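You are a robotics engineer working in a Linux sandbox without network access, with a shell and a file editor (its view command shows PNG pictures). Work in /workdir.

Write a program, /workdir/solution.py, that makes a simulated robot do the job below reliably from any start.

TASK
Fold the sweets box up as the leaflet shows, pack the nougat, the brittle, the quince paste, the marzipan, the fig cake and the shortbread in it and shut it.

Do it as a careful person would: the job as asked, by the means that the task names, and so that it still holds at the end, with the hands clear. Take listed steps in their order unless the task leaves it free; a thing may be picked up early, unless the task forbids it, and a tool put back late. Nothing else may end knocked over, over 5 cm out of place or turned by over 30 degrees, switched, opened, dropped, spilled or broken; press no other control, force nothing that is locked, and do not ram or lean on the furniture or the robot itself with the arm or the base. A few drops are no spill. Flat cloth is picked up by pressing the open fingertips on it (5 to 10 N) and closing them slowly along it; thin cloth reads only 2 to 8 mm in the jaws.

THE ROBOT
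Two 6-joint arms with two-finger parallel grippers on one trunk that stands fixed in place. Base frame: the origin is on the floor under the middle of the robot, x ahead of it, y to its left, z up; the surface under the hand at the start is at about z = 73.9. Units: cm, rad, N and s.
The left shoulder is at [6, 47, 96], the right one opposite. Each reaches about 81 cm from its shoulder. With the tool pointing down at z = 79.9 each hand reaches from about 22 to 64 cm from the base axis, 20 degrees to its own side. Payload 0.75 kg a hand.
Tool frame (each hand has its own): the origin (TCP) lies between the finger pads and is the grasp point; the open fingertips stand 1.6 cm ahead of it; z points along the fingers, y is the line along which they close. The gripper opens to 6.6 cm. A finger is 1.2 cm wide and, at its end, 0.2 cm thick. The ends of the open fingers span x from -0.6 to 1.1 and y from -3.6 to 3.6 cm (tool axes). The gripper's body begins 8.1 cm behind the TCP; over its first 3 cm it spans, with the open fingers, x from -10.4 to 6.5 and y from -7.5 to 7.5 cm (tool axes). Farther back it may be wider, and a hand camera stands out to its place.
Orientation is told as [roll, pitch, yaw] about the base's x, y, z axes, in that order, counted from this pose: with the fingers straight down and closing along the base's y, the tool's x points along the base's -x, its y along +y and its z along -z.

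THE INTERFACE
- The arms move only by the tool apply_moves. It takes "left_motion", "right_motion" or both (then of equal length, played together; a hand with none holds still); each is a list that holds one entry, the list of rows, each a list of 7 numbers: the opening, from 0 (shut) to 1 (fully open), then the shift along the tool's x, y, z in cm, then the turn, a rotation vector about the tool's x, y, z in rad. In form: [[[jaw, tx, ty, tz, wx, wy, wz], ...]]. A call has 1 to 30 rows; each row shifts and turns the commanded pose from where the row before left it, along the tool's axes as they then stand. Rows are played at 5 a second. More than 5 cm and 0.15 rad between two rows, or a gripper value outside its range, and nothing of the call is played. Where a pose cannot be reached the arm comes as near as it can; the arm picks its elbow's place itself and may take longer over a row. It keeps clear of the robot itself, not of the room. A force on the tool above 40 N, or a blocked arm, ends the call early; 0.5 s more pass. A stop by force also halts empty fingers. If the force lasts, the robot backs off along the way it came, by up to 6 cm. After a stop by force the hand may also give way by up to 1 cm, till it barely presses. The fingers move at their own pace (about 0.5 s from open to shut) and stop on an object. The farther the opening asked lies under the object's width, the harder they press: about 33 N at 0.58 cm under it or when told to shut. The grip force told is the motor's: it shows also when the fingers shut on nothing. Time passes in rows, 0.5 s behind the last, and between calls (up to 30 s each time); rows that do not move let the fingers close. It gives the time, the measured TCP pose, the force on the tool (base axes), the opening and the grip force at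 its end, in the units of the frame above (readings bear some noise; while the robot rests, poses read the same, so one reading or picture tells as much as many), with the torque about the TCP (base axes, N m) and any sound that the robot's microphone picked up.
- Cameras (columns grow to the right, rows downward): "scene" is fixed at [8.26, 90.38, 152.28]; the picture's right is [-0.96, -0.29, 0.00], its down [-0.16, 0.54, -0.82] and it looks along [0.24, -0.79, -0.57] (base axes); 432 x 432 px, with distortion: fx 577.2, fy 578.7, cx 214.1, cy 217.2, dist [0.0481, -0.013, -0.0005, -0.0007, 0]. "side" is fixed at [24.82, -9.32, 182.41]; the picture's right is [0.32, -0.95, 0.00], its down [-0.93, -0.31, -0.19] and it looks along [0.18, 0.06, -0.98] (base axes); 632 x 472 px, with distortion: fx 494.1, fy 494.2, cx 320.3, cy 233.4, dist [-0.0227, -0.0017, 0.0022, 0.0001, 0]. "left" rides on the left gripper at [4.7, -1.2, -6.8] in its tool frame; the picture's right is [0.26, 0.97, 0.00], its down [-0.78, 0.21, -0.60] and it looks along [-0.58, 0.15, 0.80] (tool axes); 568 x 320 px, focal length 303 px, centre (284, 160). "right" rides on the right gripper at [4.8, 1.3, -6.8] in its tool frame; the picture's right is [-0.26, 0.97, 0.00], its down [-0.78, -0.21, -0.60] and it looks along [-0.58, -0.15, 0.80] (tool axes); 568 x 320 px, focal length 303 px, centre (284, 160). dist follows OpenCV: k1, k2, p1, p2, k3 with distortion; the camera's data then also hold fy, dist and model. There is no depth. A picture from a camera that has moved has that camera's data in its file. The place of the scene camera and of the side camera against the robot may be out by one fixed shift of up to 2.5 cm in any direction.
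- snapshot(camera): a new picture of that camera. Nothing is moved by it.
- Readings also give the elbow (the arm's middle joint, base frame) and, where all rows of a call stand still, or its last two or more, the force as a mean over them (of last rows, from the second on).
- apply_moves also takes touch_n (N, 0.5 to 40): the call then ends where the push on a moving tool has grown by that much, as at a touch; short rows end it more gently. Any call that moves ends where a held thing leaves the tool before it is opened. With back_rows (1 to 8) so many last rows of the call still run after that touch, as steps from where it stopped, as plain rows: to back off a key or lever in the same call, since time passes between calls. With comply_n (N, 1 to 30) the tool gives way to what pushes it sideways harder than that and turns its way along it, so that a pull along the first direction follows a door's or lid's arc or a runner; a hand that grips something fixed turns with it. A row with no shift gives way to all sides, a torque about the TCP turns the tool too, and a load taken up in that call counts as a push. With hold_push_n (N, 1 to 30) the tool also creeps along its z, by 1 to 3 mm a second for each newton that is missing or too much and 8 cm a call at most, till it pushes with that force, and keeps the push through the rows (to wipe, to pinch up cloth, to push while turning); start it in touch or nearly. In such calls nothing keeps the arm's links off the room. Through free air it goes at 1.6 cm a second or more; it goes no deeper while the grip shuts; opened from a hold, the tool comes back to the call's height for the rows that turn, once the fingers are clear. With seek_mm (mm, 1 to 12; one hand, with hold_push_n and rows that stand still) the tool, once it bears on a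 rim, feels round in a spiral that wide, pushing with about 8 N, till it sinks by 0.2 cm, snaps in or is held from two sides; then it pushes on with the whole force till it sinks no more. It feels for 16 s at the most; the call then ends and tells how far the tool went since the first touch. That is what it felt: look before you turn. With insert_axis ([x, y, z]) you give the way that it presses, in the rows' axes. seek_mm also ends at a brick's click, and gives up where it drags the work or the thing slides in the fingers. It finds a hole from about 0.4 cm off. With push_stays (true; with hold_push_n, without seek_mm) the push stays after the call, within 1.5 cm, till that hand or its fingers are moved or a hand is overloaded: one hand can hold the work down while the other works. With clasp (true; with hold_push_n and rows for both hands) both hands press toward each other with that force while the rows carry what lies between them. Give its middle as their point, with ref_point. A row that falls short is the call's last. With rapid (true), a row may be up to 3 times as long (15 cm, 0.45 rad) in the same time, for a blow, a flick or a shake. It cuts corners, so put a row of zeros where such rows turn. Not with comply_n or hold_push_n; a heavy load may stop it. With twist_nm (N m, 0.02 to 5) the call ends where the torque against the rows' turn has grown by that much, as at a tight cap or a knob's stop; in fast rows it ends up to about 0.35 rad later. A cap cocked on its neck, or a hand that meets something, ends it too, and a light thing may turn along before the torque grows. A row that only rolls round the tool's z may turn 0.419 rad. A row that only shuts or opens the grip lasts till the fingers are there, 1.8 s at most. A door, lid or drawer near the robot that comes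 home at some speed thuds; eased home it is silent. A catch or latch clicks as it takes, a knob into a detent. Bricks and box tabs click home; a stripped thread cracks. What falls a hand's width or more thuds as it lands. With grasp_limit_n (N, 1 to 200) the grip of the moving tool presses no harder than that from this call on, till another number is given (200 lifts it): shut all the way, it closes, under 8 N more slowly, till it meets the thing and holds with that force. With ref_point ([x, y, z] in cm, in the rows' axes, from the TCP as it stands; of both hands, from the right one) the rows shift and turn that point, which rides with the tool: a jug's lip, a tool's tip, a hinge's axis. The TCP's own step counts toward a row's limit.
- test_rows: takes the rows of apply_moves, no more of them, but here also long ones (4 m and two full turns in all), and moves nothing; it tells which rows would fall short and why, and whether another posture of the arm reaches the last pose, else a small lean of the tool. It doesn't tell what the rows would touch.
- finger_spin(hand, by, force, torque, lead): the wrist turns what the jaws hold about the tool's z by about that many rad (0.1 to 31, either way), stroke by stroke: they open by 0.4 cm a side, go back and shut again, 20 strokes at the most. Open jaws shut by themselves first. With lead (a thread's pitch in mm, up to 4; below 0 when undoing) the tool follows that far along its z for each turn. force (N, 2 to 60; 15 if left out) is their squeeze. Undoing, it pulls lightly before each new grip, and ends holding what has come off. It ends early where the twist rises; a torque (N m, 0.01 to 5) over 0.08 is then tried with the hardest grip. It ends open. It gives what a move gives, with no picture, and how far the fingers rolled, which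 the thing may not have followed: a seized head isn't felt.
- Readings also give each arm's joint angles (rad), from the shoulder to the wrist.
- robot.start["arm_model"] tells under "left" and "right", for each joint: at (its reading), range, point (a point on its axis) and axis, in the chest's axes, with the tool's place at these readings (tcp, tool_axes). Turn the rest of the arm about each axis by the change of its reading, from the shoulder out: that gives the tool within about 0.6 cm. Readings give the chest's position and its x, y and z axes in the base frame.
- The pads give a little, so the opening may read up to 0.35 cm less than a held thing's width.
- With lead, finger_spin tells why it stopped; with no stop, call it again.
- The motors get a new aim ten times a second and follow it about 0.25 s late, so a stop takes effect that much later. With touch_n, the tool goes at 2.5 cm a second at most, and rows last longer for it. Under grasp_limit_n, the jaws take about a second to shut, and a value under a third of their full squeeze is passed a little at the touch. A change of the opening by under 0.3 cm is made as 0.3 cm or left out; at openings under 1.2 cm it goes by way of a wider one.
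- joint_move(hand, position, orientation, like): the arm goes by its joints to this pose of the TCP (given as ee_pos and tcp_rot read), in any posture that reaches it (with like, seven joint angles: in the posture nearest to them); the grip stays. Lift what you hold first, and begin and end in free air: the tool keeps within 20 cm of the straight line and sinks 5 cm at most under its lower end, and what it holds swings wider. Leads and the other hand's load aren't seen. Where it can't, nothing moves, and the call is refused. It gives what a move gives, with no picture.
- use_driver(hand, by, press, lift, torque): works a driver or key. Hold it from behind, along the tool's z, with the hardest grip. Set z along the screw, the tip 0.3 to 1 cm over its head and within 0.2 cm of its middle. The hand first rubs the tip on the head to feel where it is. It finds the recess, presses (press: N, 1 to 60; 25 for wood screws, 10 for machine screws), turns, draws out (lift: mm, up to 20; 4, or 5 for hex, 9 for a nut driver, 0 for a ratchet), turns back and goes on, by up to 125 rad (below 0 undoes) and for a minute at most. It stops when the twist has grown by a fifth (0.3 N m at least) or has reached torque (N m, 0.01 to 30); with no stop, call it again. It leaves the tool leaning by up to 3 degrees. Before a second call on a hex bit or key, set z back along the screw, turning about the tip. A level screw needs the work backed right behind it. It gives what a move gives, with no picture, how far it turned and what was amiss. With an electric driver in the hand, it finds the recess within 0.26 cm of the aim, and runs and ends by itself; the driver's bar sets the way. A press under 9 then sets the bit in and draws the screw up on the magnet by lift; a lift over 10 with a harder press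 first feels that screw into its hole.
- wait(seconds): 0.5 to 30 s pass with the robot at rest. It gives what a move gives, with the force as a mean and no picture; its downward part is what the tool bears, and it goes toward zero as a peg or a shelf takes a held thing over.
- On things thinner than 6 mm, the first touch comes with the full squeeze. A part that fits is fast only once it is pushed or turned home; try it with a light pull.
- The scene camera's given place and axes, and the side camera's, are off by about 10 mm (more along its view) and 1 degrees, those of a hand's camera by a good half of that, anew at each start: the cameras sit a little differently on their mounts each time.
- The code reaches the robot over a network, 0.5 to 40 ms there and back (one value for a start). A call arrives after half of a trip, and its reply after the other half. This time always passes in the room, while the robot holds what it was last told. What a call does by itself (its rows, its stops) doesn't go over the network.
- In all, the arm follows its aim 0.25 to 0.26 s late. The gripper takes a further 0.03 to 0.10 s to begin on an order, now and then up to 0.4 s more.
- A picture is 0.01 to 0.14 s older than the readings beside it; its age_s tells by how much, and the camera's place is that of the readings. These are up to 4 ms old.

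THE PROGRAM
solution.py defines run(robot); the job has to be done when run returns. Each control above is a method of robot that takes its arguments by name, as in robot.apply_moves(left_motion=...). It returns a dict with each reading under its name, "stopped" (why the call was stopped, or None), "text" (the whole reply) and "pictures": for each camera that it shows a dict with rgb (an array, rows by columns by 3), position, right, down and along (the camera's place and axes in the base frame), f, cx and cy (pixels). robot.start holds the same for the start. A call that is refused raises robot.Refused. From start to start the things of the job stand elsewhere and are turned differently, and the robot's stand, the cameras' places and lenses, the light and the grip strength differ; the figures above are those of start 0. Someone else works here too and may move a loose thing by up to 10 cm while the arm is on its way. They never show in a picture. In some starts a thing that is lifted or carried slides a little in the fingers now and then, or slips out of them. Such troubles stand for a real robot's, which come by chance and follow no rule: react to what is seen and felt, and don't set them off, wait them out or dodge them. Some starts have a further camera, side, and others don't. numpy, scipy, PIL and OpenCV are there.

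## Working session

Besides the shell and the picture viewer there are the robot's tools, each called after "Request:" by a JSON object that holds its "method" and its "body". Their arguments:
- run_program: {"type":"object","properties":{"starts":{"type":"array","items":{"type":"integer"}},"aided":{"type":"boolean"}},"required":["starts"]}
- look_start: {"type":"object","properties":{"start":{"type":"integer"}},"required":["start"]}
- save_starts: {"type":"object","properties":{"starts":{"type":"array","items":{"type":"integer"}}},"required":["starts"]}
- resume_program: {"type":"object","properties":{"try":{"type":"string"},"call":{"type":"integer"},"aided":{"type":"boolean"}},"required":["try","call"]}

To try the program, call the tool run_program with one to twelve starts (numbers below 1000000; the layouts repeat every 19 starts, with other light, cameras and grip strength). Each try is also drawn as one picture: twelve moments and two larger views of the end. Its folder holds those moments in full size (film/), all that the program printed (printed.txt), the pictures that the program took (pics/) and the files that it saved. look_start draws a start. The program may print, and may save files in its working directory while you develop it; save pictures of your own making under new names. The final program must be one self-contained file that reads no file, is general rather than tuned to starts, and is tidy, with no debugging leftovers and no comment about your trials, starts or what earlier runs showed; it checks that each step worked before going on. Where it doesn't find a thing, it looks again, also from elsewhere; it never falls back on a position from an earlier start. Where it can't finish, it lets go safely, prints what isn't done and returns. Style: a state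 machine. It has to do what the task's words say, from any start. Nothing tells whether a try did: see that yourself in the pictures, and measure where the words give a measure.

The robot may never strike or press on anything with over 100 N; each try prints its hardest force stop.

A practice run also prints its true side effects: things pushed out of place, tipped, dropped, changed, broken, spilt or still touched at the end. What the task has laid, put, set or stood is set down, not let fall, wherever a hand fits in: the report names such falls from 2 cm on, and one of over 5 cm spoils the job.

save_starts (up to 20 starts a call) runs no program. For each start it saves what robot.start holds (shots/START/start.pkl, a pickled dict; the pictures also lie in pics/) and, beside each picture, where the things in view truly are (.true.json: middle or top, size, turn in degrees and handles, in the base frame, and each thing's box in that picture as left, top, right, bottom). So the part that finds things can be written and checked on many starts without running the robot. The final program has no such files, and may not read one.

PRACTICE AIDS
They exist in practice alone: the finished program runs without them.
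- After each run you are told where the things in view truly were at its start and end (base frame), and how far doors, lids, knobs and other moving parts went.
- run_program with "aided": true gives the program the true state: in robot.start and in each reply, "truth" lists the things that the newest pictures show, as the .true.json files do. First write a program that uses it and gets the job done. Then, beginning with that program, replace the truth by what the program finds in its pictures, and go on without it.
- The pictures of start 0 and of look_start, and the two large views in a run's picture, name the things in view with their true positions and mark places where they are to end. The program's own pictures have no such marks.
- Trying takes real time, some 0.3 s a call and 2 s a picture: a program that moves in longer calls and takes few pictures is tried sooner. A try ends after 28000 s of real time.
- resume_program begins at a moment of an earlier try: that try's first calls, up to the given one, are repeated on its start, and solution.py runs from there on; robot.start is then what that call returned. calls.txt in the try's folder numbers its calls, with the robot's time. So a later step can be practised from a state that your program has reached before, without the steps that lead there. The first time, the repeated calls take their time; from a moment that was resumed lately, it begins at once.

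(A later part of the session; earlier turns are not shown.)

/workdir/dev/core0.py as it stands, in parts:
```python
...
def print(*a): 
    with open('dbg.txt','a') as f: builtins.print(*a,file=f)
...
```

```bash
cd /workdir && cat dev/job.py
```

```text
from m import *
SH=np.eye(6)[1]; O=np.zeros(3)
def loc(b,p): return (b.B.T@(p-b.c)).round(1)
def yawof(B): return deg(np.arctan2(B[1,0],B[0,0]))
def park(h):
    h.rise(14); s=1 if h.h=='left' else -1; h.jump(A([33,s*(22 if s>0 else 48),TZ+18]),R0)
class Blade:
    def __init__(s,h,P,lam=50):
        s.h=h; s.P=unit(P); s.n=s.P*cs(lam)[0]+UP*cs(lam)[1]; s.z=0
        s.R=min((lean(s.P,lam,s.n*sg) for sg in (1,-1)),key=lambda R:R[0,0])
    def at(s,t,f=O,**k):
        r=-3.47*s.n; return dict(p=A(t,float)-r,R=s.R,f=f,m=np.cross(r,f)/100,**k)
    def tip(s): p,R=s.h.pose(); return p-3.47*R[:,1]*np.sign(R[:,1]@s.n)
    def near(s,t,z=1.5):
        h=s.h
        if norm(lg(h.R.T@s.R))>.6 or norm(s.tip()-t)>12: h.hover(s.at(t),6.6,z=9)
        h.path([s.at(t+z*UP,jaw=6.6)]); h.trim()
    def land(s,t,down=2):
        s.h.path([s.at(t,n=2),s.at(t,-down*UP,n=2)]); s.z=s.tip()[2]-TZ
def place(b,goal,yaw,P=12):
    L,R=b.L,b.R; K=Blade(L,Rz(rad(25))@[0,-1,0],40); y0=yawof(b.B); G=A([*goal,TZ]); pl,pr=A([0,12.6,.3]),A([0,-22,.3])
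    pos=lambda t,q:b.c+t*(G-b.c)+Rz(rad(y0+t*(yaw-y0)))@q
    RR=lean([1,0,0],0,[0,1,0]); L.hover(K.at(pos(0,pl)),6.6); R.hover(dict(p=pos(0,pr),R=RR),0)
    b.both([K.at(pos(0,pl)+2*UP)],[dict(p=pos(0,pr)+2*UP)]); L.trim(); R.trim()
    n=int(max(norm(pos(1,q)-pos(0,q)) for q in (pl,pr))/1.5)+2
    def way(q,mk):
        fr=.42*P*unit(pos(1,q)-pos(0,q))
        return [mk(pos(0,q),0*UP,n=2),mk(pos(0,q),-P*UP,n=2)]+[mk(pos(t,q),fr-P*UP) for t in np.arange(n+1)/n]+[mk(pos(1,q),fr-P*UP,n=2),mk(pos(1,q),-P*UP),mk(pos(1,q),0*UP,n=2),mk(pos(1,q)+9*UP,0*UP)]
    b.both(way(pl,K.at),way(pr,lambda p,f,**k:dict(p=p,f=f,**k))); L.go(p=L.p+[0,10,2]); b.snap('scene'); b.snap('right'); print('place',b.state())
def press(h,p,P,**k):
    h.path([dict(p=p,n=2,**k),dict(f=-.5*P*UP,n=2)]); h.path([dict(f=-np.clip(1.5*P+4-h.force()[2],.5*P,1.4*P)*UP,n=2)])
def pin(b,u,v,P=15,tilt=20):
    h=b.R; R=lean(b.B[:,1],tilt,b.B[:,0]); R=min((R,R@Rz(np.pi)),key=lambda R:abs(h.posture(b.W(u,v,.3),R)[0][5])); p=b.W(u,v,.3+.5*cs(tilt)[1])
    h.hover(dict(p=p,R=R),6.6); h.go(p=p+4*UP); h.trim(); press(h,p,P)
def stop(b,K,E):
    d=K.P; K.near(E-d); K.land(E-d,3); K.h.path([K.at(E+.2*d,-4*UP+2*d,n=3)])
def flift(b,K,E,w,nm,N=6,top=32,down=2):
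    h=K.h; d=K.P; K.near(E-1.2*d); K.land(E-1.2*d,down)
    h.path([K.at(E+.2*d,-down*UP+2*d,n=3),K.at(E+.2*d,-down*UP+4*d,n=2)]); T=K.tip(); T-=d*max(0,(T-E)@d-.4)
    h.path([K.at(T,-down*UP+N*d,n=2)]+[K.at(T+w*(1-cs(a)[0])*d+w*cs(a)[1]*UP,N*(1-a/120)*(d*cs(a)[0]-UP*cs(a)[1])) for a in np.linspace(0,top,7)]+[{}])
    t=K.tip()-T; a=b.ang(nm,h.h); p=K.tip()
    h.path([K.at(p-.5*d,n=3),K.at(E-1.5*d+(p[2]-TZ)*UP,n=2)]); r=b.ang(nm,h.h)
    print(nm,'T',round((T-E)@d,2),round(T[2]-TZ,2),'tip',round(t@d,2),round(t[2],2),'a',a,'rest',r); return r
class Fold:
    def __init__(s,b,name,H,D,w,h=None,tau=0):
        s.b=b; s.h=h or b.R; s.name=name; s.Hl,s.Dl=H,D; s.w=w; s.tau=tau; s.set(b.c,b.B)
        s.sg=1; s.sg=1 if abs(s.h.posture(**s.at(90,2))[0][5])<np.pi/2 else -1
    def set(s,c,B): s.H=c+B@A([*s.Hl,.15]); s.D=B@A([*s.Dl,0]); return s
    def at(s,a,r,side=0,off=O,**k):
        w=-s.D*cs(a)[0]+UP*cs(a)[1]; n=s.D*cs(a)[1]+UP*cs(a)[0]
        return dict(p=s.H+r*w+side*n+off,R=frame(-w,n*s.sg)@rv([0,rad(s.tau)*s.sg,0]),**k)
def erect(b,F,P=10):
    h=F.h; I=.7*F.D+.15*UP; out=[]; at=lambda rho,o,**k:F.at(90+rho,0,-o/2-.08,I,jaw=o,**k); w=at(0,6.6)
    h.hover(w,6.6); h.go(p=w['p']+4*UP); h.trim(); press(h,w['p'],P)
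    h.path([at(0,5.8),at(0,5.1),at(6,5.1),at(12,4.8),at(18,4.8),at(24,4.5),{}],grasp_limit_n=200); out.append((h.opening(),b.ang(F.name),round(h.force()[2])))
    h.path([at(24,o) for o in (4,3.5,3,2.5,2,1.5)]+[dict(f=O,n=2),F.at(110,2.6,n=3)]); out.append((h.opening(),b.ang(F.name)))
    print('erect',*out)
def roll(b,F,top=147,hold=10,r=2.6,end=88):
    h=F.h; out=[]; ax=np.cross(UP,F.D)
    h.path([F.at(110,r,jaw=0,n=3)]); out.append((h.opening(),b.ang(F.name)))
    rr=h.path([F.at(a,r,f=-2*UP,m=ax*.4) for a in np.linspace(115,top,7)]); out.append((h.opening(),b.ang(F.name),round(h.force()[2]),rr['stopped']))
    b.last=b.r.wait(seconds=hold); out.append(b.ang(F.name))
    h.path([F.at(a,r,f=O) for a in np.linspace(top-7,end,8)]); out.append(b.ang(F.name)); print('roll',F.name,*out,b.state())
def release(b,h,jaw=4,z=9):
    for i in range(3):
        if not h.path([dict(jaw=jaw,n=3),dict(p=h.p+max(0,TZ+z-h.p[2])*UP)])['stopped']: break
def carry(b,F,goal,yaw,r=2.6):
    c0,y0=b.c.copy(),yawof(b.B); G=A([*goal,TZ]); n=int(norm(G-c0)/1.5+abs(yaw-y0)/4)+2
    F.h.path([F.set(c0+t*(G-c0),Rz(rad(y0+t*(yaw-y0)))).at(88,r,off=.4*UP) for t in np.arange(n+1)/n]); F.h.trim(1); b.snap(F.h.h); print('carry',b.state())
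def prop_ear(b,sd):
    nm=('right','left')[sd>0]+' back ear'; V=b.B[:,1]; KL=Blade(b.L,-V,48); stop(b,KL,b.W(sd*13,15.77,0)); K=Blade(b.R,V,22)
    for i in range(3):
        if flift(b,K,b.W(sd*12.5,-15.45,0),5.6,nm)>4: break
    else: raise Unreach('ear')
    z=K.z; K=Blade(b.R,V,42); W=lambda v,h:b.W(sd*12.8,v,z+h); K.near(W(-16.5,0)); K.land(W(-16.5,0),1)
    b.R.path([K.at(W(-14.5,.1),1.5*V,n=2),K.at(W(-12.2,.3),V,n=3),K.at(W(-12.2,.5))]); E=KL.tip()
    b.both([KL.at(E+1.2*V,-UP,n=2),{}],[{},K.at(W(-11.8,2.8),n=3)]); b.snap('left'); print('prop',b.truth['sweets box']['foot_top_z'],b.state())
    b.L.path([KL.at(E-3.4*V,-UP-V,n=4)]); b.R.path([K.at(W(-13,.5),n=2),K.at(W(-17.5,.7),n=3),K.at(W(-18,6))]); return KL
def sweep(b,K,sd,top=60):
    h=b.L; V=b.B[:,1]; nm=('right','left')[sd>0]+' side'; U=sd*13.6; out=[]; pin(b,sd*2.5,4); b.snap('left'); c,B=b.c+K.z*UP,b.B; W=lambda *p:c+B@p; out.append(loc(b,K.tip()))
    h.path([K.at(W(U,v,0),-d*UP-f*V) for v,f,d in ((11,1,2),(10,3,2),(8.8,4,0))],step=1); out.append((loc(b,K.tip()),b.ang(nm,'left')))
    for rng in ((10,40),(50,top)):
        h.path([K.at(W(sd*(10.15+3.6*cs(a)[0]+.5*cs(a)[1]),8.6,3.6*cs(a)[1]-.6*cs(a)[0]),-2*V+min(7,.2*a)*(UP*cs(a)[0]-.6*sd*B[:,0]*cs(a)[1]),dq=-.01*SH) for a in np.arange(rng[0],rng[1]+1,10)]); out.append((loc(b,K.tip()),h.force().round(),b.ang(nm,'left')))
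    h.path([K.at(W(sd*15.5,9,1.5),n=4),K.at(W(sd*15.5,18,5)),K.at(W(sd*14,24,10))]); a=b.ang(nm,'left'); print(nm,*out,'->',a,b.state()); b.R.rise(9); b.snap('right'); return a
def wall(b,sd): return Fold(b,('right','left')[sd>0]+' side',(sd*10.15,-3),(-sd,0),4.9)
def prop_wall(b,F,K,E,lift=6):
    d=K.P; K.near(E-1.5*d); K.land(E-1.5*d,1); F.h.path([F.at(88,2.6,off=lift*UP,n=4)]); b.snap('left'); print('lifted',b.truth['sweets box'],b.state())
    K.h.path([K.at(E+3.2*d+K.z*UP,d-UP,n=4)]); F.h.path([F.at(88,2.6,off=.5*UP,n=4)]); release(b,F.h); b.snap('right')
def raise_ear(b,sd):
    nm=('right','left')[sd>0]+' back ear'; V=b.B[:,1]; KL=Blade(b.L,-V,48); stop(b,KL,b.W(sd*13,15.77,0)); K=Blade(b.R,V,22)
    for i in range(3):
        if flift(b,K,b.W(sd*12.5,-15.45,0),5.6,nm)>4: break
    else: raise Unreach('ear')
    W=lambda v,h:b.W(sd*12.5,v,K.z+h)
    b.R.path([K.at(W(-16.7,.1),n=3),K.at(W(-16.7,0),-UP,n=2),K.at(W(-14.5,.1),1.5*V,n=2),K.at(W(-12.2,.6),2*V,n=2),K.at(W(-10.9,2.6),3*V,n=3),K.at(W(-10,3.5),3*V,n=2),{}]); a=b.ang(nm)
    b.both([KL.at(KL.tip()+2*V+UP,n=2),KL.at(KL.tip()+8*V+9*UP)],[K.at(W(-15,4)),K.at(W(-17,7))]); r=b.ang(nm); print('scoop',a,r,b.state()); return r
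def spanner(b,sd,eps,top=60,hold=2):
    h=b.R; U,V=b.B[:,0],b.B[:,1]; H=b.W(sd*10.15,0,.15); nm=('right','left')[sd>0]+' side'; out=[]
    def at(a,e,s,sg,**k):
        Q=rv(-sd*V*rad(a)); d=-V*cs(e)[0]+UP*cs(e)[1]
        return dict(p=H+Q@(sd*2.5*U-9.85*V+s*d),R=Q@frame(-d,sg*U),**k)
    e=min(eps+10,75); sg=1 if at(0,e,1,1)['R'][2,0]>0 else -1; e1=max((80,85,90,95,100),key=lambda x:h.margin([at(a,x,1,sg) for a in range(0,top+1,10)])-.002*x)
    h.path([at(0,e,7.5,sg,jaw=6.6),at(0,e,4,sg)]); h.trim(); h.path([at(0,e,1.1,sg,n=2),dict(jaw=0,n=3)]); out.append((h.opening(),b.ang(nm),b.state()))
    ax=-sd*V; h.path([at(0,e1,1.1,sg)]+[at(a,e1,1.1,sg,f=-2*UP,m=ax*.3*a/top) for a in np.linspace(7,top,8)]+[dict(n=5*hold)]); out.append((h.opening(),b.ang(nm),b.state()))
    h.path([at(a,e1,1.1,sg,f=O) for a in np.linspace(top-7,22,5)]); out.append(b.ang(nm))
    for i in range(2): h.path([dict(jaw=6.6,n=2),at(22,e1-10,7,sg)])
    r=b.ang(nm); print('spanner',e1,*out,r,b.state()); return r
def lpin(b,u,v,P=8,lam=42):
    K=Blade(b.L,-b.B[:,1],lam); t=b.W(u,v,.3); K.near(t,2.5); b.L.path([K.at(t,n=2),K.at(t,-P*UP,n=3)]); return K
def unpin(b):
    b.L.path([dict(f=O,n=2),dict(p=b.L.p+[0,6,9])])
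class Ear:
    def __init__(s,b,sd,fb):
        s.b=b; s.sd=sd; s.fb=fb; s.U,s.V=b.B[:,0],b.B[:,1]; s.H=b.W(sd*10.15,fb*9.85,.15); s.sg=1
        s.side=('right','left')[sd>0]+' side'; s.name=('right ','left ')[sd>0]+('back','front')[fb>0]+' ear'
    def at(s,a,e,r,d,tau=None,twist=0,**k):
        w=s.sd*s.U*cs(a)[0]+UP*cs(a)[1]; n=-s.sd*s.U*cs(a)[1]+UP*cs(a)[0]; E=s.fb*s.V*cs(e)[0]+n*cs(e)[1]; N=n*cs(e+twist)[0]-s.fb*s.V*cs(e+twist)[1]
        if tau is None: tau=deg(np.arctan2(E[2],w[2]))
        return dict(p=s.H+r*w+d*E,R=frame(-w*cs(tau)[0]-E*cs(tau)[1],s.sg*N),**k)
    def choose(s,h,way):
        m=[]
        for s.sg in (1,-1): m.append(h.margin(way()))
        s.sg=(1,-1)[int(np.argmax(m))]; dbg('margins',m)
def overfold(b,sd,a0,e0,top=142,hold=8):
    h=b.R; E=Ear(b,sd,-1); out=[]; t0=deg(np.arctan2(cs(a0)[0]*cs(e0)[1],cs(a0)[1])); r,d=1.4,3.0; ax=-sd*E.V
    flat=lambda:[E.at(a0+t*(88-a0),e0*(1-t),r,d,t0*(1-t),twist=-12*t) for t in np.arange(1,5)/4]
    over=lambda:[E.at(a,0,r,d,0,twist=-12*(a<115),f=-(2+6*(a-90)/50)*UP,m=ax*.4*(a-70)/70) for a in np.linspace(97,top,7)]
    turn=lambda:[E.at(88,e,2.4,3.6,0) for e in np.linspace(20,160,8)]
    E.choose(h,lambda:[E.at(a0,e0,r,d)]+flat()+over()+turn())
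    w=E.at(a0,e0,r,d); back=lambda x,**k:dict(p=w['p']-x*w['R'][:,2],R=w['R'],**k)
    h.rise(11,jaw=3.5); h.jump(**back(8)); h.path([back(5)]); h.trim(); h.path([back(0,n=3),dict(jaw=0,n=3)],grasp_limit_n=200); out.append((h.opening(),b.ang(E.name),b.ang(E.side)))
    h.path(flat()); out.append((h.opening(),b.ang(E.name),b.ang(E.side)))
    rr=h.path(over()); out.append((h.opening(),b.ang(E.name),b.ang(E.side),round(h.force()[2]),rr['stopped']))
    b.last=b.r.wait(seconds=hold)
    h.path([E.at(a,0,r,d,0,f=O) for a in np.linspace(top-7,88,8)]); h.path([dict(jaw=1.5)]); h.path([E.at(88,0,2.4,3.6,0,jaw=1.5),dict(jaw=0,n=2)]); out.append((h.opening(),b.ang(E.name),b.ang(E.side)))
    h.path(turn()+[dict(n=5)]); out.append((h.opening(),b.ang(E.name),b.ang(E.side)))
    h.path([E.at(88,e,2.4,3.6,0) for e in np.linspace(150,85,4)]); release(b,h,2.5); b.snap('right'); print('overfold',*out,b.state())
def turn_ear(b,sd,fb,a0,e0=0):
    h=b.R; E=Ear(b,sd,fb); out=[]
    turn=lambda:[E.at(a0,e,2.4,3.6,0) for e in np.linspace(e0,160,9)]
    E.choose(h,turn); h.rise(11,jaw=3.5); h.jump(**E.at(a0,e0,10,3.6,0)); h.path([E.at(a0,e0,7,3.6,0)]); h.trim(); h.path([E.at(a0,e0,2.4,3.6,0,n=3),dict(jaw=0,n=3)],grasp_limit_n=200); out.append((h.opening(),b.ang(E.name)))
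    h.path(turn()+[dict(n=5)]); out.append((h.opening(),b.ang(E.name),b.ang(E.side)))
    h.path([E.at(a0,e,2.4,3.6,0) for e in np.linspace(150,85,4)]); release(b,h,2.5); b.snap('right'); print('turn',*out,b.state())
def lift_ear(b,sd,pin,N=6,top=32,lam=12):
    h=b.R; nm=('right','left')[sd>0]+' back ear'; V=b.B[:,1]; K=Blade(h,V,lam); w=5.6
    for i in range(3):
        E=b.W(sd*12.7,-15.45,0); d=unit((pin-E)*[1,1,0]); d=d/(d@V)
        K.near(E-.65*V); K.land(E-.65*V,1); z=(K.z+.05)*UP
        h.path([K.at(E-.65*V+z),K.at(E+.5*V+z,n=3),K.at(E+.5*V+z,2*d,n=2)]); T=K.tip()
        h.path([K.at(T,N*d,n=2)]+[K.at(T+w*(1-cs(a)[0])*V+w*cs(a)[1]*UP,N*(1-a/120)*(d*cs(a)[0]-UP*cs(a)[1])) for a in np.linspace(0,top,7)]+[{}])
        t=K.tip()-T; a=b.ang(nm); p=K.tip()
        h.path([K.at(p-.5*V,n=3),K.at(E-1.5*V+(p[2]-TZ)*UP,n=2)]); r=b.ang(nm)
        print(nm,'T',round((T-E)@V,2),round(K.z,2),round(T[2]-TZ,2),'tip',round(t@V,2),round(t[2],2),'a',a,'rest',r)
        if r>6: break
    else: raise Unreach('ear')
    K=Blade(h,V,22); W=lambda v,z:b.W(sd*12.7,v,z)
    h.path([K.at(W(-16.7,.8),n=3),K.at(W(-16.6,.45),n=2)]); h.trim(1); h.path([K.at(W(-14.8,.45),n=2),K.at(W(-12.2,1.3),V,n=2),K.at(W(-10.9,3),1.5*V,n=3),K.at(W(-9.6,3.5),1.5*V,n=2),{}]); a=b.ang(nm)
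    h.path([K.at(W(-15,4)),K.at(W(-17,7))]); r=b.ang(nm); print('scoop',a,r,b.state())
    if r<35: raise Unreach('scoop')
    return r
def erect2(b,F,P=9):
    h=F.h; I=.7*F.D+.15*UP; out=[]; at=lambda rho,o,**k:F.at(90+rho,0,-o/2-.08,I,jaw=o,**k); w=at(0,6.6)
    h.hover(w,6.6); h.go(p=w['p']+4*UP); h.trim(); press(h,w['p'],P)
    h.path([at(0,5.8),at(0,5.1),at(6,5.1),at(12,4.8),at(18,4.8),at(24,4.5)]+[at(24-3*i,o) for i,o in enumerate((4,3.5,3,2.5,2))]+[dict(f=O,n=2),F.at(96,1.2,n=2),dict(jaw=0,n=10)],grasp_limit_n=200); out.append((h.opening(),b.ang(F.name)))
    release(b,h,5); r=b.ang(F.name); print('erect',*out,r,b.state()); return r
def move(b,sd,goal,yaw,a=82):
    F=wall(b,sd); h=b.R; h.hover(F.at(a,2),4); h.path([F.at(a,7)]); h.trim(); h.path([F.at(a,2,n=3),dict(jaw=0,n=3)]); carry(b,F,goal,yaw,2); release(b,h); b.snap('right')
def chain(f,S,s):
    e=lambda a:A(cs(a)); return A([10.15,.15])+4.9*e(f)+.6*e(f+S/2)+s*e(f+S)-.15*e(f+S+90),e(f+S+90)
def rpin(b,u,v,P=14,tilt=28):
    h=b.R; R=lean(b.B[:,1],tilt,b.B[:,0]); R=R if R[:,0]@b.B[:,1]>0 else R@Rz(np.pi); p=b.W(u,v,.3+.5*cs(tilt)[1])
    h.hover(dict(p=p,R=R),0,12); h.go(p=p+4*UP); h.trim(); press(h,p,P)
def enter(b,sd,goal,yaw,u=-3):
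    F=Fold(b,'',(sd*10.15,1),(-sd,0),4.9); h=b.R; h.hover(F.at(85,2),4); h.path([F.at(85,7)]); h.trim(); h.path([F.at(85,2,n=3),dict(jaw=0,n=3)]); carry(b,F,goal,yaw,2)
    V=b.B[:,1]; K=Blade(b.L,-V,48); K.near(b.W(u,23.5,0),3); h.path([F.at(88,2,off=5.5*UP,n=4)]); b.snap('left'); print('lifted',[(n,b.seen[n]['centre']) for n in ('sweets box','inner wall') if n in b.seen])
    b.L.path([K.at(b.W(u,22,1.6)),K.at(b.W(u,18,1.6),n=3)]); h.path([F.at(88,2,off=1*UP,n=4)]); release(b,h); b.snap('right'); print('enter',b.state()); return K
def curl(b,K,u=-3):
    h=b.L; V=b.B[:,1]; way=[]
    for f in (15,25,35,45,55,65,73,73,73):
        (v,z),(nv,nz)=chain(f,12,3.0); way.append(K.at(b.W(u,v,z),(2+f/60)*(nv*V+nz*UP)))
    h.path(way); b.snap('left'); print('curl',loc(b,K.tip()),h.force().round(),b.state())
    h.path([K.at(b.W(u,16,7),n=3),K.at(b.W(u,21,7),n=2),K.at(b.W(u,27,13))]); b.snap('left'); print('curl',b.state())
def crease(b,f0,goal,yaw,top=146,low=14):
    h=b.R; c,B=b.c.copy(),b.B.copy(); sg=1
    def at(fw,psi,s=1.4,pose=None,**k):
        c_,B_=pose or (c,B); V=B_[:,1]; (v,z),_=chain(fw,psi-fw,s); d=V*cs(psi)[0]+UP*cs(psi)[1]; n=-V*cs(psi)[1]+UP*cs(psi)[0]
        return dict(p=c_+B_@[0,v,z]+.15*n,R=frame(-d,sg*n),**k)
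    U=B[:,0]; rollw=lambda:[at(f0,a,m=U*.25,f=-3*UP) for a in np.linspace(70,top,10)]+[at(f,top,m=U*.35,f=-9*UP) for f in np.linspace(f0,low,3)]
    m=[]
    for sg in (1,-1): m.append(h.margin([at(f0,62)]+rollw()))
    sg=(1,-1)[int(np.argmax(m))]; dbg('margins',m)
    w=at(f0,f0+2); R=at(f0,62)['R']; h.rise(14,jaw=4.5); h.jump(w['p']-6.5*R[:,2],R); h.trim(); h.path([dict(p=w['p'],n=3),dict(jaw=0,n=4)],grasp_limit_n=200); b.snap('right'); print('grip',h.opening(),b.state())
    h.path(rollw()+[dict(n=20)]); b.snap('right'); print('rolled',h.opening(),h.force().round(),b.state())
    h.path([at(f,a,f=O) for f,a in zip(np.linspace(low,30,6),np.linspace(top-5,100,6))]); y0=yawof(B); G=A([*goal,TZ]); b.snap('right'); print('back',b.state())
    h.path([at(30,100,pose=(c+t*(G-c),Rz(rad(y0+t*(yaw-y0))))) for t in np.arange(1,9)/8]); h.trim(1); release(b,h,3,12); b.snap('right'); print('creased',b.state())
def fork(b,u=-3):
    h=b.L; V=b.B[:,1]; c,B=b.c.copy(),b.B.copy()
    def at(v,z,lam,o,fv=0,fz=0,**k):
        K=Blade(h,-V,lam); f=fv*V+fz*UP; r=o/2*K.n
        return dict(p=c+B@[u,v,z]-r,R=K.R,jaw=o,f=f,m=np.cross(r,f)/100,**k)
    h.path([at(19,10,35,4.8),at(18,6.8,35,4.8)]); h.trim()
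    for way in ([at(13,7,35,4.8,n=3),at(10.5,7.2,35,4.8,-2,-1,n=2),at(9.3,7,35,4.8,-2,-2,n=2)],[at(7.4,6.6,32,4.6,-4,-3,n=3)],[at(7,5.5,25,4.5,-3,-5,n=3)],[at(7.1,3.8,12,3.9,0,-7,n=3)],[at(7.4,2,2,3.3,0,-7,n=3)],[at(7.9,1.3,0,2.7,0,-3,n=2),at(8.6,1.2,0,1.9,0,-1,n=2),at(9.4,1.2,0,.9,0,-1,n=2),dict(jaw=0,n=5)]):
        r=h.path(way,grasp_limit_n=200); b.snap('left'); b.snap('right'); print('fork',loc(b,h.pose()[0]),h.force().round(),h.opening(),b.last['left_finger_force'],b.state(),r['stopped'],[l for l in r['text'].split('\n') if 'sound' in l or 'click' in l])
    b.snap('scene'); release(b,h,4,10); b.snap('left'); print('released',b.state())
def sounds(r): return [l for l in r['text'].split('\n') if not l.startswith(('left','right','chest','time_s')) and 'so far' not in l]
def fork(b,u=-3):
    h=b.L; V=b.B[:,1]; c,B=b.c.copy(),b.B.copy()
    def at(v,z,lam,o,fv=0,fz=0,**k):
        K=Blade(h,-V,lam); f=fv*V+fz*UP; r=(o/2+.1)*K.n
        return dict(p=c+B@[u,v,z]+r,R=K.R,jaw=o,f=f,m=np.cross(r,fz*UP)/100-np.cross(r,fv*V)/100,ramp=1,**k)
    h.path([at(19,9,44,6.6),at(18,3.4,44,6.6)]); h.trim()
    for way in ([at(13,3.4,44,6.6,n=3),at(10.8,4,44,6.6,-4,n=4)],[at(10.7,4,44,4.2,-3,-1,n=4)],[at(10.6,3.9,22,3.7,0,-8,n=4)],[at(10.5,3.2,8,3.6,1,-12,n=4)],[at(10.5,1,0,3.5,1,-12,n=4)],[at(10.5,1,0,2,0,-5,n=3),at(10.4,1,0,.9,0,-2,n=3),dict(jaw=0,n=5)]):
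        r=h.path(way,grasp_limit_n=200); b.snap('left'); b.snap('right'); print('fork',loc(b,h.pose()[0]),h.force().round(),h.opening(),b.last['left_finger_force'],b.state(),r['stopped'],sounds(r))
    b.snap('scene'); release(b,h,4,10); b.snap('left'); print('released',b.state())
class Blade(Blade):
    def __init__(s,h,P,lam=50,o=6.6): super().__init__(h,P,lam); s.o=o; s.r=o/2+.17
    def at(s,t,f=O,**k):
        r=-s.r*s.n; return dict(p=A(t,float)-r,R=s.R,f=f,m=np.cross(r,f)/100,**k)
    def tip(s): p,R=s.h.pose(); return p-s.r*R[:,1]*np.sign(R[:,1]@s.n)
    def near(s,t,z=1.5):
        h=s.h
        if norm(lg(h.R.T@s.R))>.6 or norm(s.tip()-t)>12: h.hover(s.at(t),s.o,z=9)
        h.path([s.at(t+z*UP,jaw=s.o)]); h.trim()
def lpin(b,u,v,P=12,lam=42):
    K=Blade(b.L,-b.B[:,1],lam,0); t=b.W(u,v,.3); K.near(t,2.5); b.L.path([K.at(t,n=2),K.at(t,-P*UP,n=3)]); return t
def overfold(b,sd,a0,e0,top=140,hold=5):
    h=b.R; E=Ear(b,sd,-1); out=[]; t0=deg(np.arctan2(cs(a0)[0]*cs(e0)[1],cs(a0)[1])); r,d=1.4,3.0; ax=-sd*E.V
    see=lambda t:out.append((t,h.opening(),round(h.force()[2]),b.ang(E.name),b.ang(E.side)))
    flat=lambda:[E.at(a0+t*(88-a0),e0*(1-t),r,d,t0*(1-t),twist=-12*t) for t in np.arange(1,5)/4]
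    over=lambda r,d,top:[E.at(a,0,r,d,0,twist=-12*(a<115),f=-(2+6*(a-90)/50)*UP,m=ax*.4*(a-70)/70) for a in np.linspace(97,top,6)]
    turn=lambda:[E.at(90,e,2.4,3.6,0) for e in np.linspace(20,160,8)]
    E.choose(h,lambda:[E.at(a0,e0,r,d)]+flat()+over(r,d,top)+turn())
    w=E.at(a0,e0,r,d); back=lambda x,**k:dict(p=w['p']-x*w['R'][:,2],R=w['R'],**k)
    h.rise(11,jaw=3.5); h.jump(**back(8)); h.path([back(5)]); h.trim(); h.path([back(0,n=3),dict(jaw=0,n=3)],grasp_limit_n=200); see('grip')
    h.path(flat()+over(r,d,top-6)); see('over')
    h.path([E.at(a,0,r,d,0,f=O) for a in np.linspace(top-14,80,6)]); h.path([dict(jaw=1.5)]); h.path([E.at(80,0,3.1,2.4,0,jaw=1.5,n=2),dict(jaw=0,n=2)]); see('regrip')
    h.path(over(3.1,2.4,top)); see('over'); R=h.R
    h.path([dict(E.at(a,0,3.1,2.4,0),R=R,f=-F*UP) for a,F in ((150,12),(158,16),(165,20),(165,20))]); see('press')
    b.last=b.r.wait(seconds=hold); see('held')
    h.path([dict(E.at(148,0,3.1,2.4,0),R=R,f=-5*UP,n=2)]+[E.at(a,0,3.1,2.4,0,f=O) for a in np.linspace(top-7,90,7)]); see('back'); h.path([dict(jaw=2)]); h.path([E.at(90,0,2.4,3.6,0,jaw=2,n=2),dict(jaw=0,n=2)]); see('regrip')
    h.path(turn()+[dict(n=5)]); see('turn')
    h.path([E.at(90,e,2.4,3.6,0) for e in np.linspace(150,85,4)]); release(b,h,2.5); b.snap('right'); print('overfold',*out,b.state())
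def side(b,sd):
    nm=('right','left')[sd>0]; t=lpin(b,sd*7,18.5); e=lift_ear(b,sd,t); a=spanner(b,sd,e); overfold(b,sd,a,b.ang(nm+' back ear')); turn_ear(b,sd,1,b.ang(nm+' side')); unpin(b)
def fork(b,u=-3):
    h=b.L; V=b.B[:,1]; c,B=b.c.copy(),b.B.copy()
    def at(v,z,lam,o,fv=0,fz=0,**k):
        K=Blade(h,-V,lam); f=fv*V+fz*UP; r=(o/2+.1)*K.n
        return dict(p=c+B@[u,v,z]+r,R=K.R,jaw=o,f=f,m=np.cross(r,fz*UP)/100-np.cross(r,fv*V)/100,ramp=1,**k)
    def tips():
        p,R=h.pose(); n=R[:,1]*np.sign(-R[:,1]@V)*(h.opening()/2+.1); return (B.T@(p+n-c))[1:],(B.T@(p-n-c))[1:]
    def run(way):
        r=h.path(way,grasp_limit_n=200); b.snap('left'); b.snap('scene'); t=b.truth
        print('up,low',*A(tips()).round(1),h.force().round()[1:],h.opening(),b.last['left_finger_force'],*[''.join(w[0] for w in n.split())+f"={t[n]['now']:.0f}"+'?'*(b.when[n]<b.last['time_s']-.3) for n in ('front wall','wall top','inner wall','right side','left side','right front ear','left front ear')],[s[:60] for s in sounds(r)])
    h.path([at(19,9,44,6.6),at(18,3.4,44,6.6)]); h.trim()
    run([at(13,3.4,44,6.6,n=3),at(10.6,4,44,6.6,-4,n=4)]); run([at(10.6,4,44,4.2,-3,-1,n=4)]); run([at(10.7,4.4,20,3.7,-1,-5,n=4)])
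    lam=20
    for P in (9,12,15,15,18,18,18,18):
        up,low=tips(); z=up[1]; slope=deg(np.arcsin(np.clip((5.8-z)/3,0,.9))); o=max(2.6,.6+3.1*cs(slope)[0]); lam=max(lam-5,3)
        run([at(10.7,max(1,z-.3-o*cs(lam)[1]),lam,o,0,-P,n=3)])
        if z<1.8: break
    if tips()[0][1]<2.5:
        run([at(10.5,1,0,2,0,-5,n=3)]); run([at(10.4,1,0,.9,0,-2,n=3),dict(jaw=0,n=5)])
    b.snap('scene'); release(b,h,4,10); b.snap('left'); print('released',b.state())
def fstate(b,r=None):
    b.snap('left'); b.snap('right'); t=b.truth
    print(*[f"{h.h[0]} {loc(b,h.pose()[0])} {h.force().round()}" for h in (b.L,b.R)],b.L.opening(),*[''.join(w[0] for w in n.split())+f"={t[n]['now']:.0f}"+'?'*(b.when[n]<b.last['time_s']-.3) for n in ('front wall','wall top','inner wall','right side','left side','right front ear','left front ear') if n in t],[s[:80] for s in sounds(r)] if r else '')
def thumb(b,u=6,v=11.2,lam=58):
    h=b.R; V=b.B[:,1]; K=Blade(h,V,lam,0); t=b.W(u,v,5.2)
    K.R=max((K.R,K.R@Rz(np.pi)),key=lambda R:h.margin([dict(p=t,R=R)])-R[0,0]*.2); dbg('x',K.R[:,0])
    h.jump(**K.at(t+4*UP-3*V)); h.path([K.at(t+1.8*UP)]); h.trim(); fstate(b,h.path([K.at(t,n=3),K.at(t,-4*UP,n=2)]))
    for P in (12,20,27): fstate(b,h.path([K.at(t,-P*UP,n=3)]))
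    return K,t
```

```bash
cd /workdir && cat dev/fake.py /tmp/s.py dev/show.py dev/probe.py; tail -30 runs/073_start17/calls.txt; cat runs/073_start17/printed.txt
```

```text
"""Kinematic stand-in for the robot: catches python errors and unreachable poses before a real run.
usage: python3 dev/fake.py RUN  (starts from the last snapshot of that run)"""
import sys,pickle,os; sys.path.insert(0,'/workdir/dev')
from m import *
class Fake:
    class Refused(Exception): pass
    def __init__(s,run,k=-1):
        L=pickle.load(open(f'/workdir/runs/{run}/log.pkl','rb')); s.r=dict(L['snaps'][k]['read']); s.T={}
        for x in L['snaps'][:k]+[L['snaps'][k]]: s.T.update(x['truth'])
        s.pic=L['snaps'][k]['pic']; s.arm={h:Arm(L['model'][h]) for h in('left','right')}; s.q={h:A(s.r[h+'_joint angles'])[IDX] for h in s.arm}; s.start=s.out(); s.worst={}
    def out(s):
        for h,a in s.arm.items():
            p,R,_=a.fk(s.q[h]); s.r[h+'_ee_pos']=list(p); s.r[h+'_tcp_rot']=list(Rot.from_matrix(R@R0).as_euler('xyz')); s.r[h+'_joint angles']=list(np.insert(s.q[h],2,0))
        return dict(s.r,stopped=None,text='',pictures={c:s.pic for c in('left','right','scene','side')},truth=list(s.T.values()))
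    def apply_moves(s,left_motion=None,right_motion=None,**k):
        for h,mo in(('left',left_motion),('right',right_motion)):
            if not mo: continue
            assert 1<=len(mo[0])<=30; p,R,_=s.arm[h].fk(s.q[h])
            for r in mo[0]: p=p+R@r[1:4]; R=R@rv(r[4:]); s.q[h],e=s.arm[h].ik(p,R,s.q[h]); s.r[h+'_opening']=round(max(.19,r[0]*6.6),2)
        s.r['time_s']+=.5+.2*len((left_motion or right_motion)[0]); return s.out()
    def joint_move(s,hand,position,orientation,like):
        s.q[hand]=A(like)[IDX]; s.r['time_s']+=3; return s.out()
    def wait(s,seconds): s.r['time_s']+=seconds; return s.out()
    def snapshot(s,camera): return s.out()
if __name__=='__main__':
    import runpy; os.makedirs('/tmp/fake',exist_ok=True); os.chdir('/tmp/fake'); open('dbg.txt','w')
    Hand.trim=lambda s,*a,**k:None
    f=Fake(sys.argv[1],int(sys.argv[2]) if sys.argv[2:] else -1); t=f.r['time_s']; runpy.run_path('/workdir/solution.py')['run'](f); print('sim s',f.r['time_s']-t)
import sys; sys.path.insert(0,'/workdir/dev')
import lid
lid.lidnow=lambda b:(21,10)
_s=lid.Bot.snap
def snap(s,*a):
    c=getattr(s,'c',None); B=getattr(s,'B',None); _s(s,*a)
    if c is not None: s.c,s.B=c,B
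lid.Bot.snap=snap
sys.argv=sys.argv[0:]; import runpy; runpy.run_path('/workdir/dev/fake.py',run_name='__main__')
import pickle,cv2,numpy as np,sys,glob,os
sys.path.insert(0,'/workdir/dev')
from sheet import sheet
# usage: show.py run|- cols scale idx[:x0,y0,x1,y1] ...
run=sys.argv[1]
run=max(glob.glob('/workdir/runs/*'),key=os.path.getmtime) if run=='-' else '/workdir/runs/'+run
L=pickle.load(open(run+'/log.pkl','rb'))['snaps']; ims=[];labs=[]
for a in sys.argv[4:]:
    k,*c=a.split(':'); s=L[int(k)]; im=s['pic']['rgb'][:,:,::-1]
    if c: x0,y0,x1,y1=map(int,c[0].split(',')); im=im[y0:y1,x0:x1]
    ims.append((255*(im/255.)**0.75).astype(np.uint8)); labs.append(f"{k} {s['cam']} {s['tag']}")
sheet(ims,'/workdir/view/a.png',int(sys.argv[2]),float(sys.argv[3]),labs)
"""offline reach test of an op over box poses"""
import sys,pickle,io,contextlib; sys.path.insert(0,'/workdir/dev')
import m; m.dbg=lambda *a:None
from job import *
import job; job.dbg=m.dbg
class PH(Hand):
    def q(s): return getattr(s,'qd',None) if hasattr(s,'qd') else Hand.q(s)
    def row(s,qc,big): s.rec(s.qd); return []
    def rec(s,q,jump=False):
        b=s.bot; p,R=s.at(q); lim=deg(np.minimum(q-s.arm.rng[:,0],s.arm.rng[:,1]-q)); k=int(lim.argmin())
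        def low(n,v,tag=''):
            if v<b.worst.get(n,(1e9,))[0]: b.worst[n]=(round(float(v),1),b.stage+s.h[0]+tag)
        low('lim',lim[k],str(k))
        if not jump and hasattr(s,'ql'): low('spin',-deg(abs(q[3]-s.ql[3])))
        s.ql=q; P=A([p+R@[x,y,z] for x,y in ((-10.4,-2.5),(-10.4,2.5),(6.5,-2.5),(6.5,2.5),(-2,7.5),(2,7.5),(-2,-7.5),(2,-7.5)) for z in (-9.7,-12.7)]+[p-21.6*R[:,2]+[-4,0,-4]])
        low('plat',np.maximum(P[:,0]-18,P[:,2]-83).min()); low('table',P[:,2].min()-TZ); low('leaf',(59+.35*(P[:,2]-TZ)-P[:,0]).min()); low('rad',norm((p-21.6*R[:,2]-s.arm.pt[1])[:2]))
    def path(s,way,step=3,turn=0.14,tag='',**k): s.plan(way,step,turn); return dict(stopped=None,text='')
    def trim(s,*a,**k): pass
    def jump(s,p,R,**_):
        q,e=s.posture(p,R)
        if e>.1: raise Unreach(f'jump {s.h}')
        s.qd=q; s.p,s.R,s.f,s.m=A(p,float),R,np.zeros(3),np.zeros(3); s.rec(q,True)
S=pickle.load(open('/workdir/shots/17/start.pkl','rb'))
class PB(Bot):
    def __init__(s,c,yaw):
        s.r=s; s.last=S; s.model=S['arm_model']; s.worst={}; s.stage=''; s.L=PH(s,'left',[0]*6); s.R=PH(s,'right',[0]*6); s.c=A([*c,TZ]); s.B=Rz(rad(yaw)); s.val=50; s.seen={}
    def wait(s,seconds): return s.last
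    def snap(s,*a): pass
    def state(s): return ''
    def ang(s,*a): return s.val
    def both(s,wl,wr,**k): s.L.plan(wl); s.R.plan(wr); return dict(stopped=None,text='')
def _one(a):
    b=PB(a[:2],a[2])
    try:
        with contextlib.redirect_stdout(io.StringIO()): _op(b)
    except Unreach as e: return a,'FAIL '+b.stage+' '+str(e)[:5]
    return a,' '.join(f'{k}={v[0]:g}({v[1]})' for k,v in b.worst.items() if k in _keys)
def grid(op,xs,ys,yaws,keys=('lim','spin','plat')):
    global _op,_keys; _op=op; _keys=keys
    from multiprocessing import Pool
    with Pool() as P:
        for a,r in P.map(_one,[(x,y,w) for x in xs for y in ys for w in yaws]): print(a,r)
728 800.0 s apply_moves
729 802.1 s apply_moves
730 803.0 s apply_moves
731 803.7 s apply_moves
732 805.3 s apply_moves
733 806.4 s apply_moves
734 806.5 s snapshot
735 806.5 s snapshot
736 807.9 s apply_moves
737 807.9 s snapshot
738 807.9 s snapshot
739 809.3 s apply_moves
740 809.3 s snapshot
741 809.4 s snapshot
742 810.9 s apply_moves
743 812.3 s apply_moves
744 813.0 s apply_moves
745 813.8 s apply_moves
746 814.9 s apply_moves
747 816.9 s apply_moves
748 816.9 s snapshot
749 816.9 s snapshot
750 818.6 s apply_moves
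751 818.6 s snapshot
752 818.6 s snapshot
753 820.2 s apply_moves
754 820.2 s snapshot
755 820.3 s snapshot
756 820.3 s snapshot
757 820.4 s snapshot
press 1 ('grip', 0.19, 3, 3.06, 78.6) ('over', 0.19, 5, 1.96, 137.3) ('press', 0.72, 16, 0.77, 162.0) ('held', 0.74, 16, 0.76, 162.2) ('rest', 2.5, -3, 11.88, 93.3)
press -1 ('grip', 0.19, 3, 2.91, 78.4) ('over', 0.19, 13, 1.83, 139.4) ('press', 0.72, 26, 0.64, 163.5) ('held', 0.74, 27, 0.64, 163.6) ('rest', 2.5, -3, 11.99, 92.9)
l [0.  9.9 2.3] [-0.  4.  4.] r [-0.  -8.5 25.2] [-3. -5. -1.] [ 33.1 -14.9] bw=-0? l=49 rlw=93? llw=93 lf=51 wt=72 
l [-0.   9.7  2.3] [-2.  2.  4.] r [ -0.  -27.1  26. ] [ 1.  1. -2.] [ 33.1 -14.7] bw=-0? l=49? rlw=93? llw=93? lf=81 wt=72 
l [-0.   9.7  2.3] [0. 2. 4.] r [ 0.1 -7.8 18.3] [ 4. -0. -2.] [ 33.1 -14.7] bw=-0? l=76 rlw=93 llw=93 lf=81 wt=72 []
l [0.8 2.1 3. ] [ 1. -2.  6.] r [  1.4 -16.8  18.4] [ 2.  0. -3.] [30.5 -6. ] bw=-0? l=53 rlw=93? llw=93 lf=81 wt=47 []
l [0.7 2.7 2.3] [ 1. -4.  8.] r [  1.4 -16.9  18.4] [ 3. -0. -2.] [30.4 -5.9] bw=-0? l=52 rlw=93? llw=93 lf=81 wt=44 []
l [0.6 3.2 1.8] [-0. -4. 14.] r [  1.8 -16.9  18.4] [ 2. -1. -2.] [30.3 -5.9] bw=-0? l=52 rlw=93? llw=93 lf=81 wt=42 []
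l [-0.1  7.5  4.4] [-1.  2.  2.] r [-2.  -6.6 17.3] [-3. -3.  2.] [30.9 -0.9] bw=-0? l=68 rlw=93 llw=93 lf=81 wt=52 []
l [-1.9  0.9  4.4] [0. 3. 2.] r [-1.3 -5.6 14.9] [-2. -6.  5.] [30.9  5.9] bw=-0? l=68 rlw=89 llw=89 lf=81 wt=52 []
l [-3.9 -4.1  3.8] [-0. 19. -3.] r [-1.3 -5.5 13.9] [ -7. -28.  23.] [32.8 13.2] bw=58 l=70 rlw=79 llw=79 lf=81 wt=52? []
FAIL right [31.46 16.69 84.63] 4.02 [60.17 65.15 26.11 26.86 67.8  32.42]
[32.8, 13.2, 74.0] -159.0 0 wt=52? iw=80? fw=34? lfe=102? ls=87? rs=74 lbe=78? rbe=140 lf=81 llw=78 l=70 rlw=78 bw=58 rfe=97
```

```bash
cd /workdir && python3 - <<'E'
import pickle,numpy as np
L=pickle.load(open('runs/073_start17/log.pkl','rb'))['snaps']
for i,s in enumerate(L):
    T=s['truth']
    if 27<i<50: print(i,s['cam'],s['read']['time_s'],{k:(T[k]['centre'],T[k].get('now')) for k in ('sweets box','lid','back wall','lid flap') if k in T})
print(L[-1]['truth'].get('lid'))
E
sed -n '715,727p' runs/073_start17/calls.txt
```

```text
28 scene 806.4 {'sweets box': ([30.5, -6.0, 74.1], None), 'lid': ([33.6, -21.3, 86.1], 52.7), 'lid flap': ([33.4, -20.7, 96.2], 81.1)}
29 left 806.4 {'sweets box': ([30.5, -6.0, 74.1], None), 'lid': ([33.6, -21.3, 86.1], 52.7), 'lid flap': ([33.4, -20.7, 96.2], 81.1)}
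30 scene 807.9 {'sweets box': ([30.4, -5.9, 74.2], None), 'lid': ([33.2, -21.4, 86.2], 52.5), 'lid flap': ([32.9, -20.8, 96.3], 81.1)}
31 left 807.9 {'sweets box': ([30.4, -5.9, 74.2], None), 'lid': ([33.1, -21.4, 86.2], 52.5), 'lid flap': ([32.9, -20.8, 96.3], 81.1)}
32 scene 809.3 {'sweets box': ([30.3, -5.9, 75.1], None), 'lid': ([32.9, -21.6, 87.8], 52.1), 'lid flap': ([32.6, -21.2, 98.0], 81.1)}
33 left 809.3 {'sweets box': ([30.3, -5.9, 75.1], None), 'lid': ([32.9, -21.6, 87.9], 52.1), 'lid flap': ([32.6, -21.2, 98.0], 81.1)}
34 scene 816.9 {'sweets box': ([30.9, -0.9, 74.0], None), 'lid': ([33.3, -9.4, 86.4], 67.6), 'lid flap': ([31.6, -3.3, 94.3], 81.1)}
35 left 816.9 {'sweets box': ([30.9, -0.9, 74.0], None), 'lid': ([33.3, -9.4, 86.4], 67.6), 'lid flap': ([31.6, -3.3, 94.3], 81.1)}
36 scene 818.6 {'sweets box': ([30.9, 5.9, 74.0], None), 'lid': ([33.0, -1.1, 86.1], 67.5), 'lid flap': ([30.9, 5.9, 93.2], 81.1)}
37 left 818.6 {'sweets box': ([30.9, 5.9, 74.0], None), 'lid': ([33.0, -1.1, 86.1], 67.5), 'lid flap': ([30.9, 5.9, 93.1], 81.1)}
38 scene 820.2 {'sweets box': ([32.8, 13.2, 74.0], None), 'lid': ([35.2, 6.8, 85.9], 69.2), 'back wall': ([36.9, 2.5, 76.1], 58.4), 'lid flap': ([32.5, 14.0, 92.5], 81.1)}
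39 left 820.2 {'sweets box': ([32.8, 13.2, 74.0], None), 'lid': ([35.2, 6.8, 85.9], 69.6), 'back wall': ([36.9, 2.5, 76.1], 58.2), 'lid flap': ([32.5, 14.0, 92.5], 81.1)}
40 scene 820.2 {'sweets box': ([32.8, 13.2, 74.0], None), 'lid': ([35.2, 6.8, 85.8], 69.9), 'back wall': ([36.9, 2.5, 76.1], 58.0), 'lid flap': ([32.5, 14.0, 92.5], 81.1)}
41 right 820.2 {'sweets box': ([32.8, 13.2, 74.0], None), 'lid': ([35.2, 6.8, 85.8], 70.1), 'back wall': ([36.9, 2.5, 76.1], 57.8), 'lid flap': ([32.5, 14.0, 92.4], 81.1)}
{'name': 'sweets box lid', 'centre': [35.2, 6.8, 85.8], 'moves': 'turns', 'axis': [-0.93, -0.36, 0.0], 'pivot': [37.4, 1.3, 78.2], 'now': 70.1, 'shut_open': [90.0, 0.0]}
715 786.3 s apply_moves
716 787.4 s apply_moves
717 787.4 s snapshot
718 787.5 s snapshot
719 787.5 s snapshot
720 787.5 s snapshot
721 788.5 s apply_moves
722 790.8 s joint_move
723 793.2 s apply_moves
724 796.5 s apply_moves
725 796.6 s snapshot
726 796.6 s snapshot
727 799.1 s apply_moves
```

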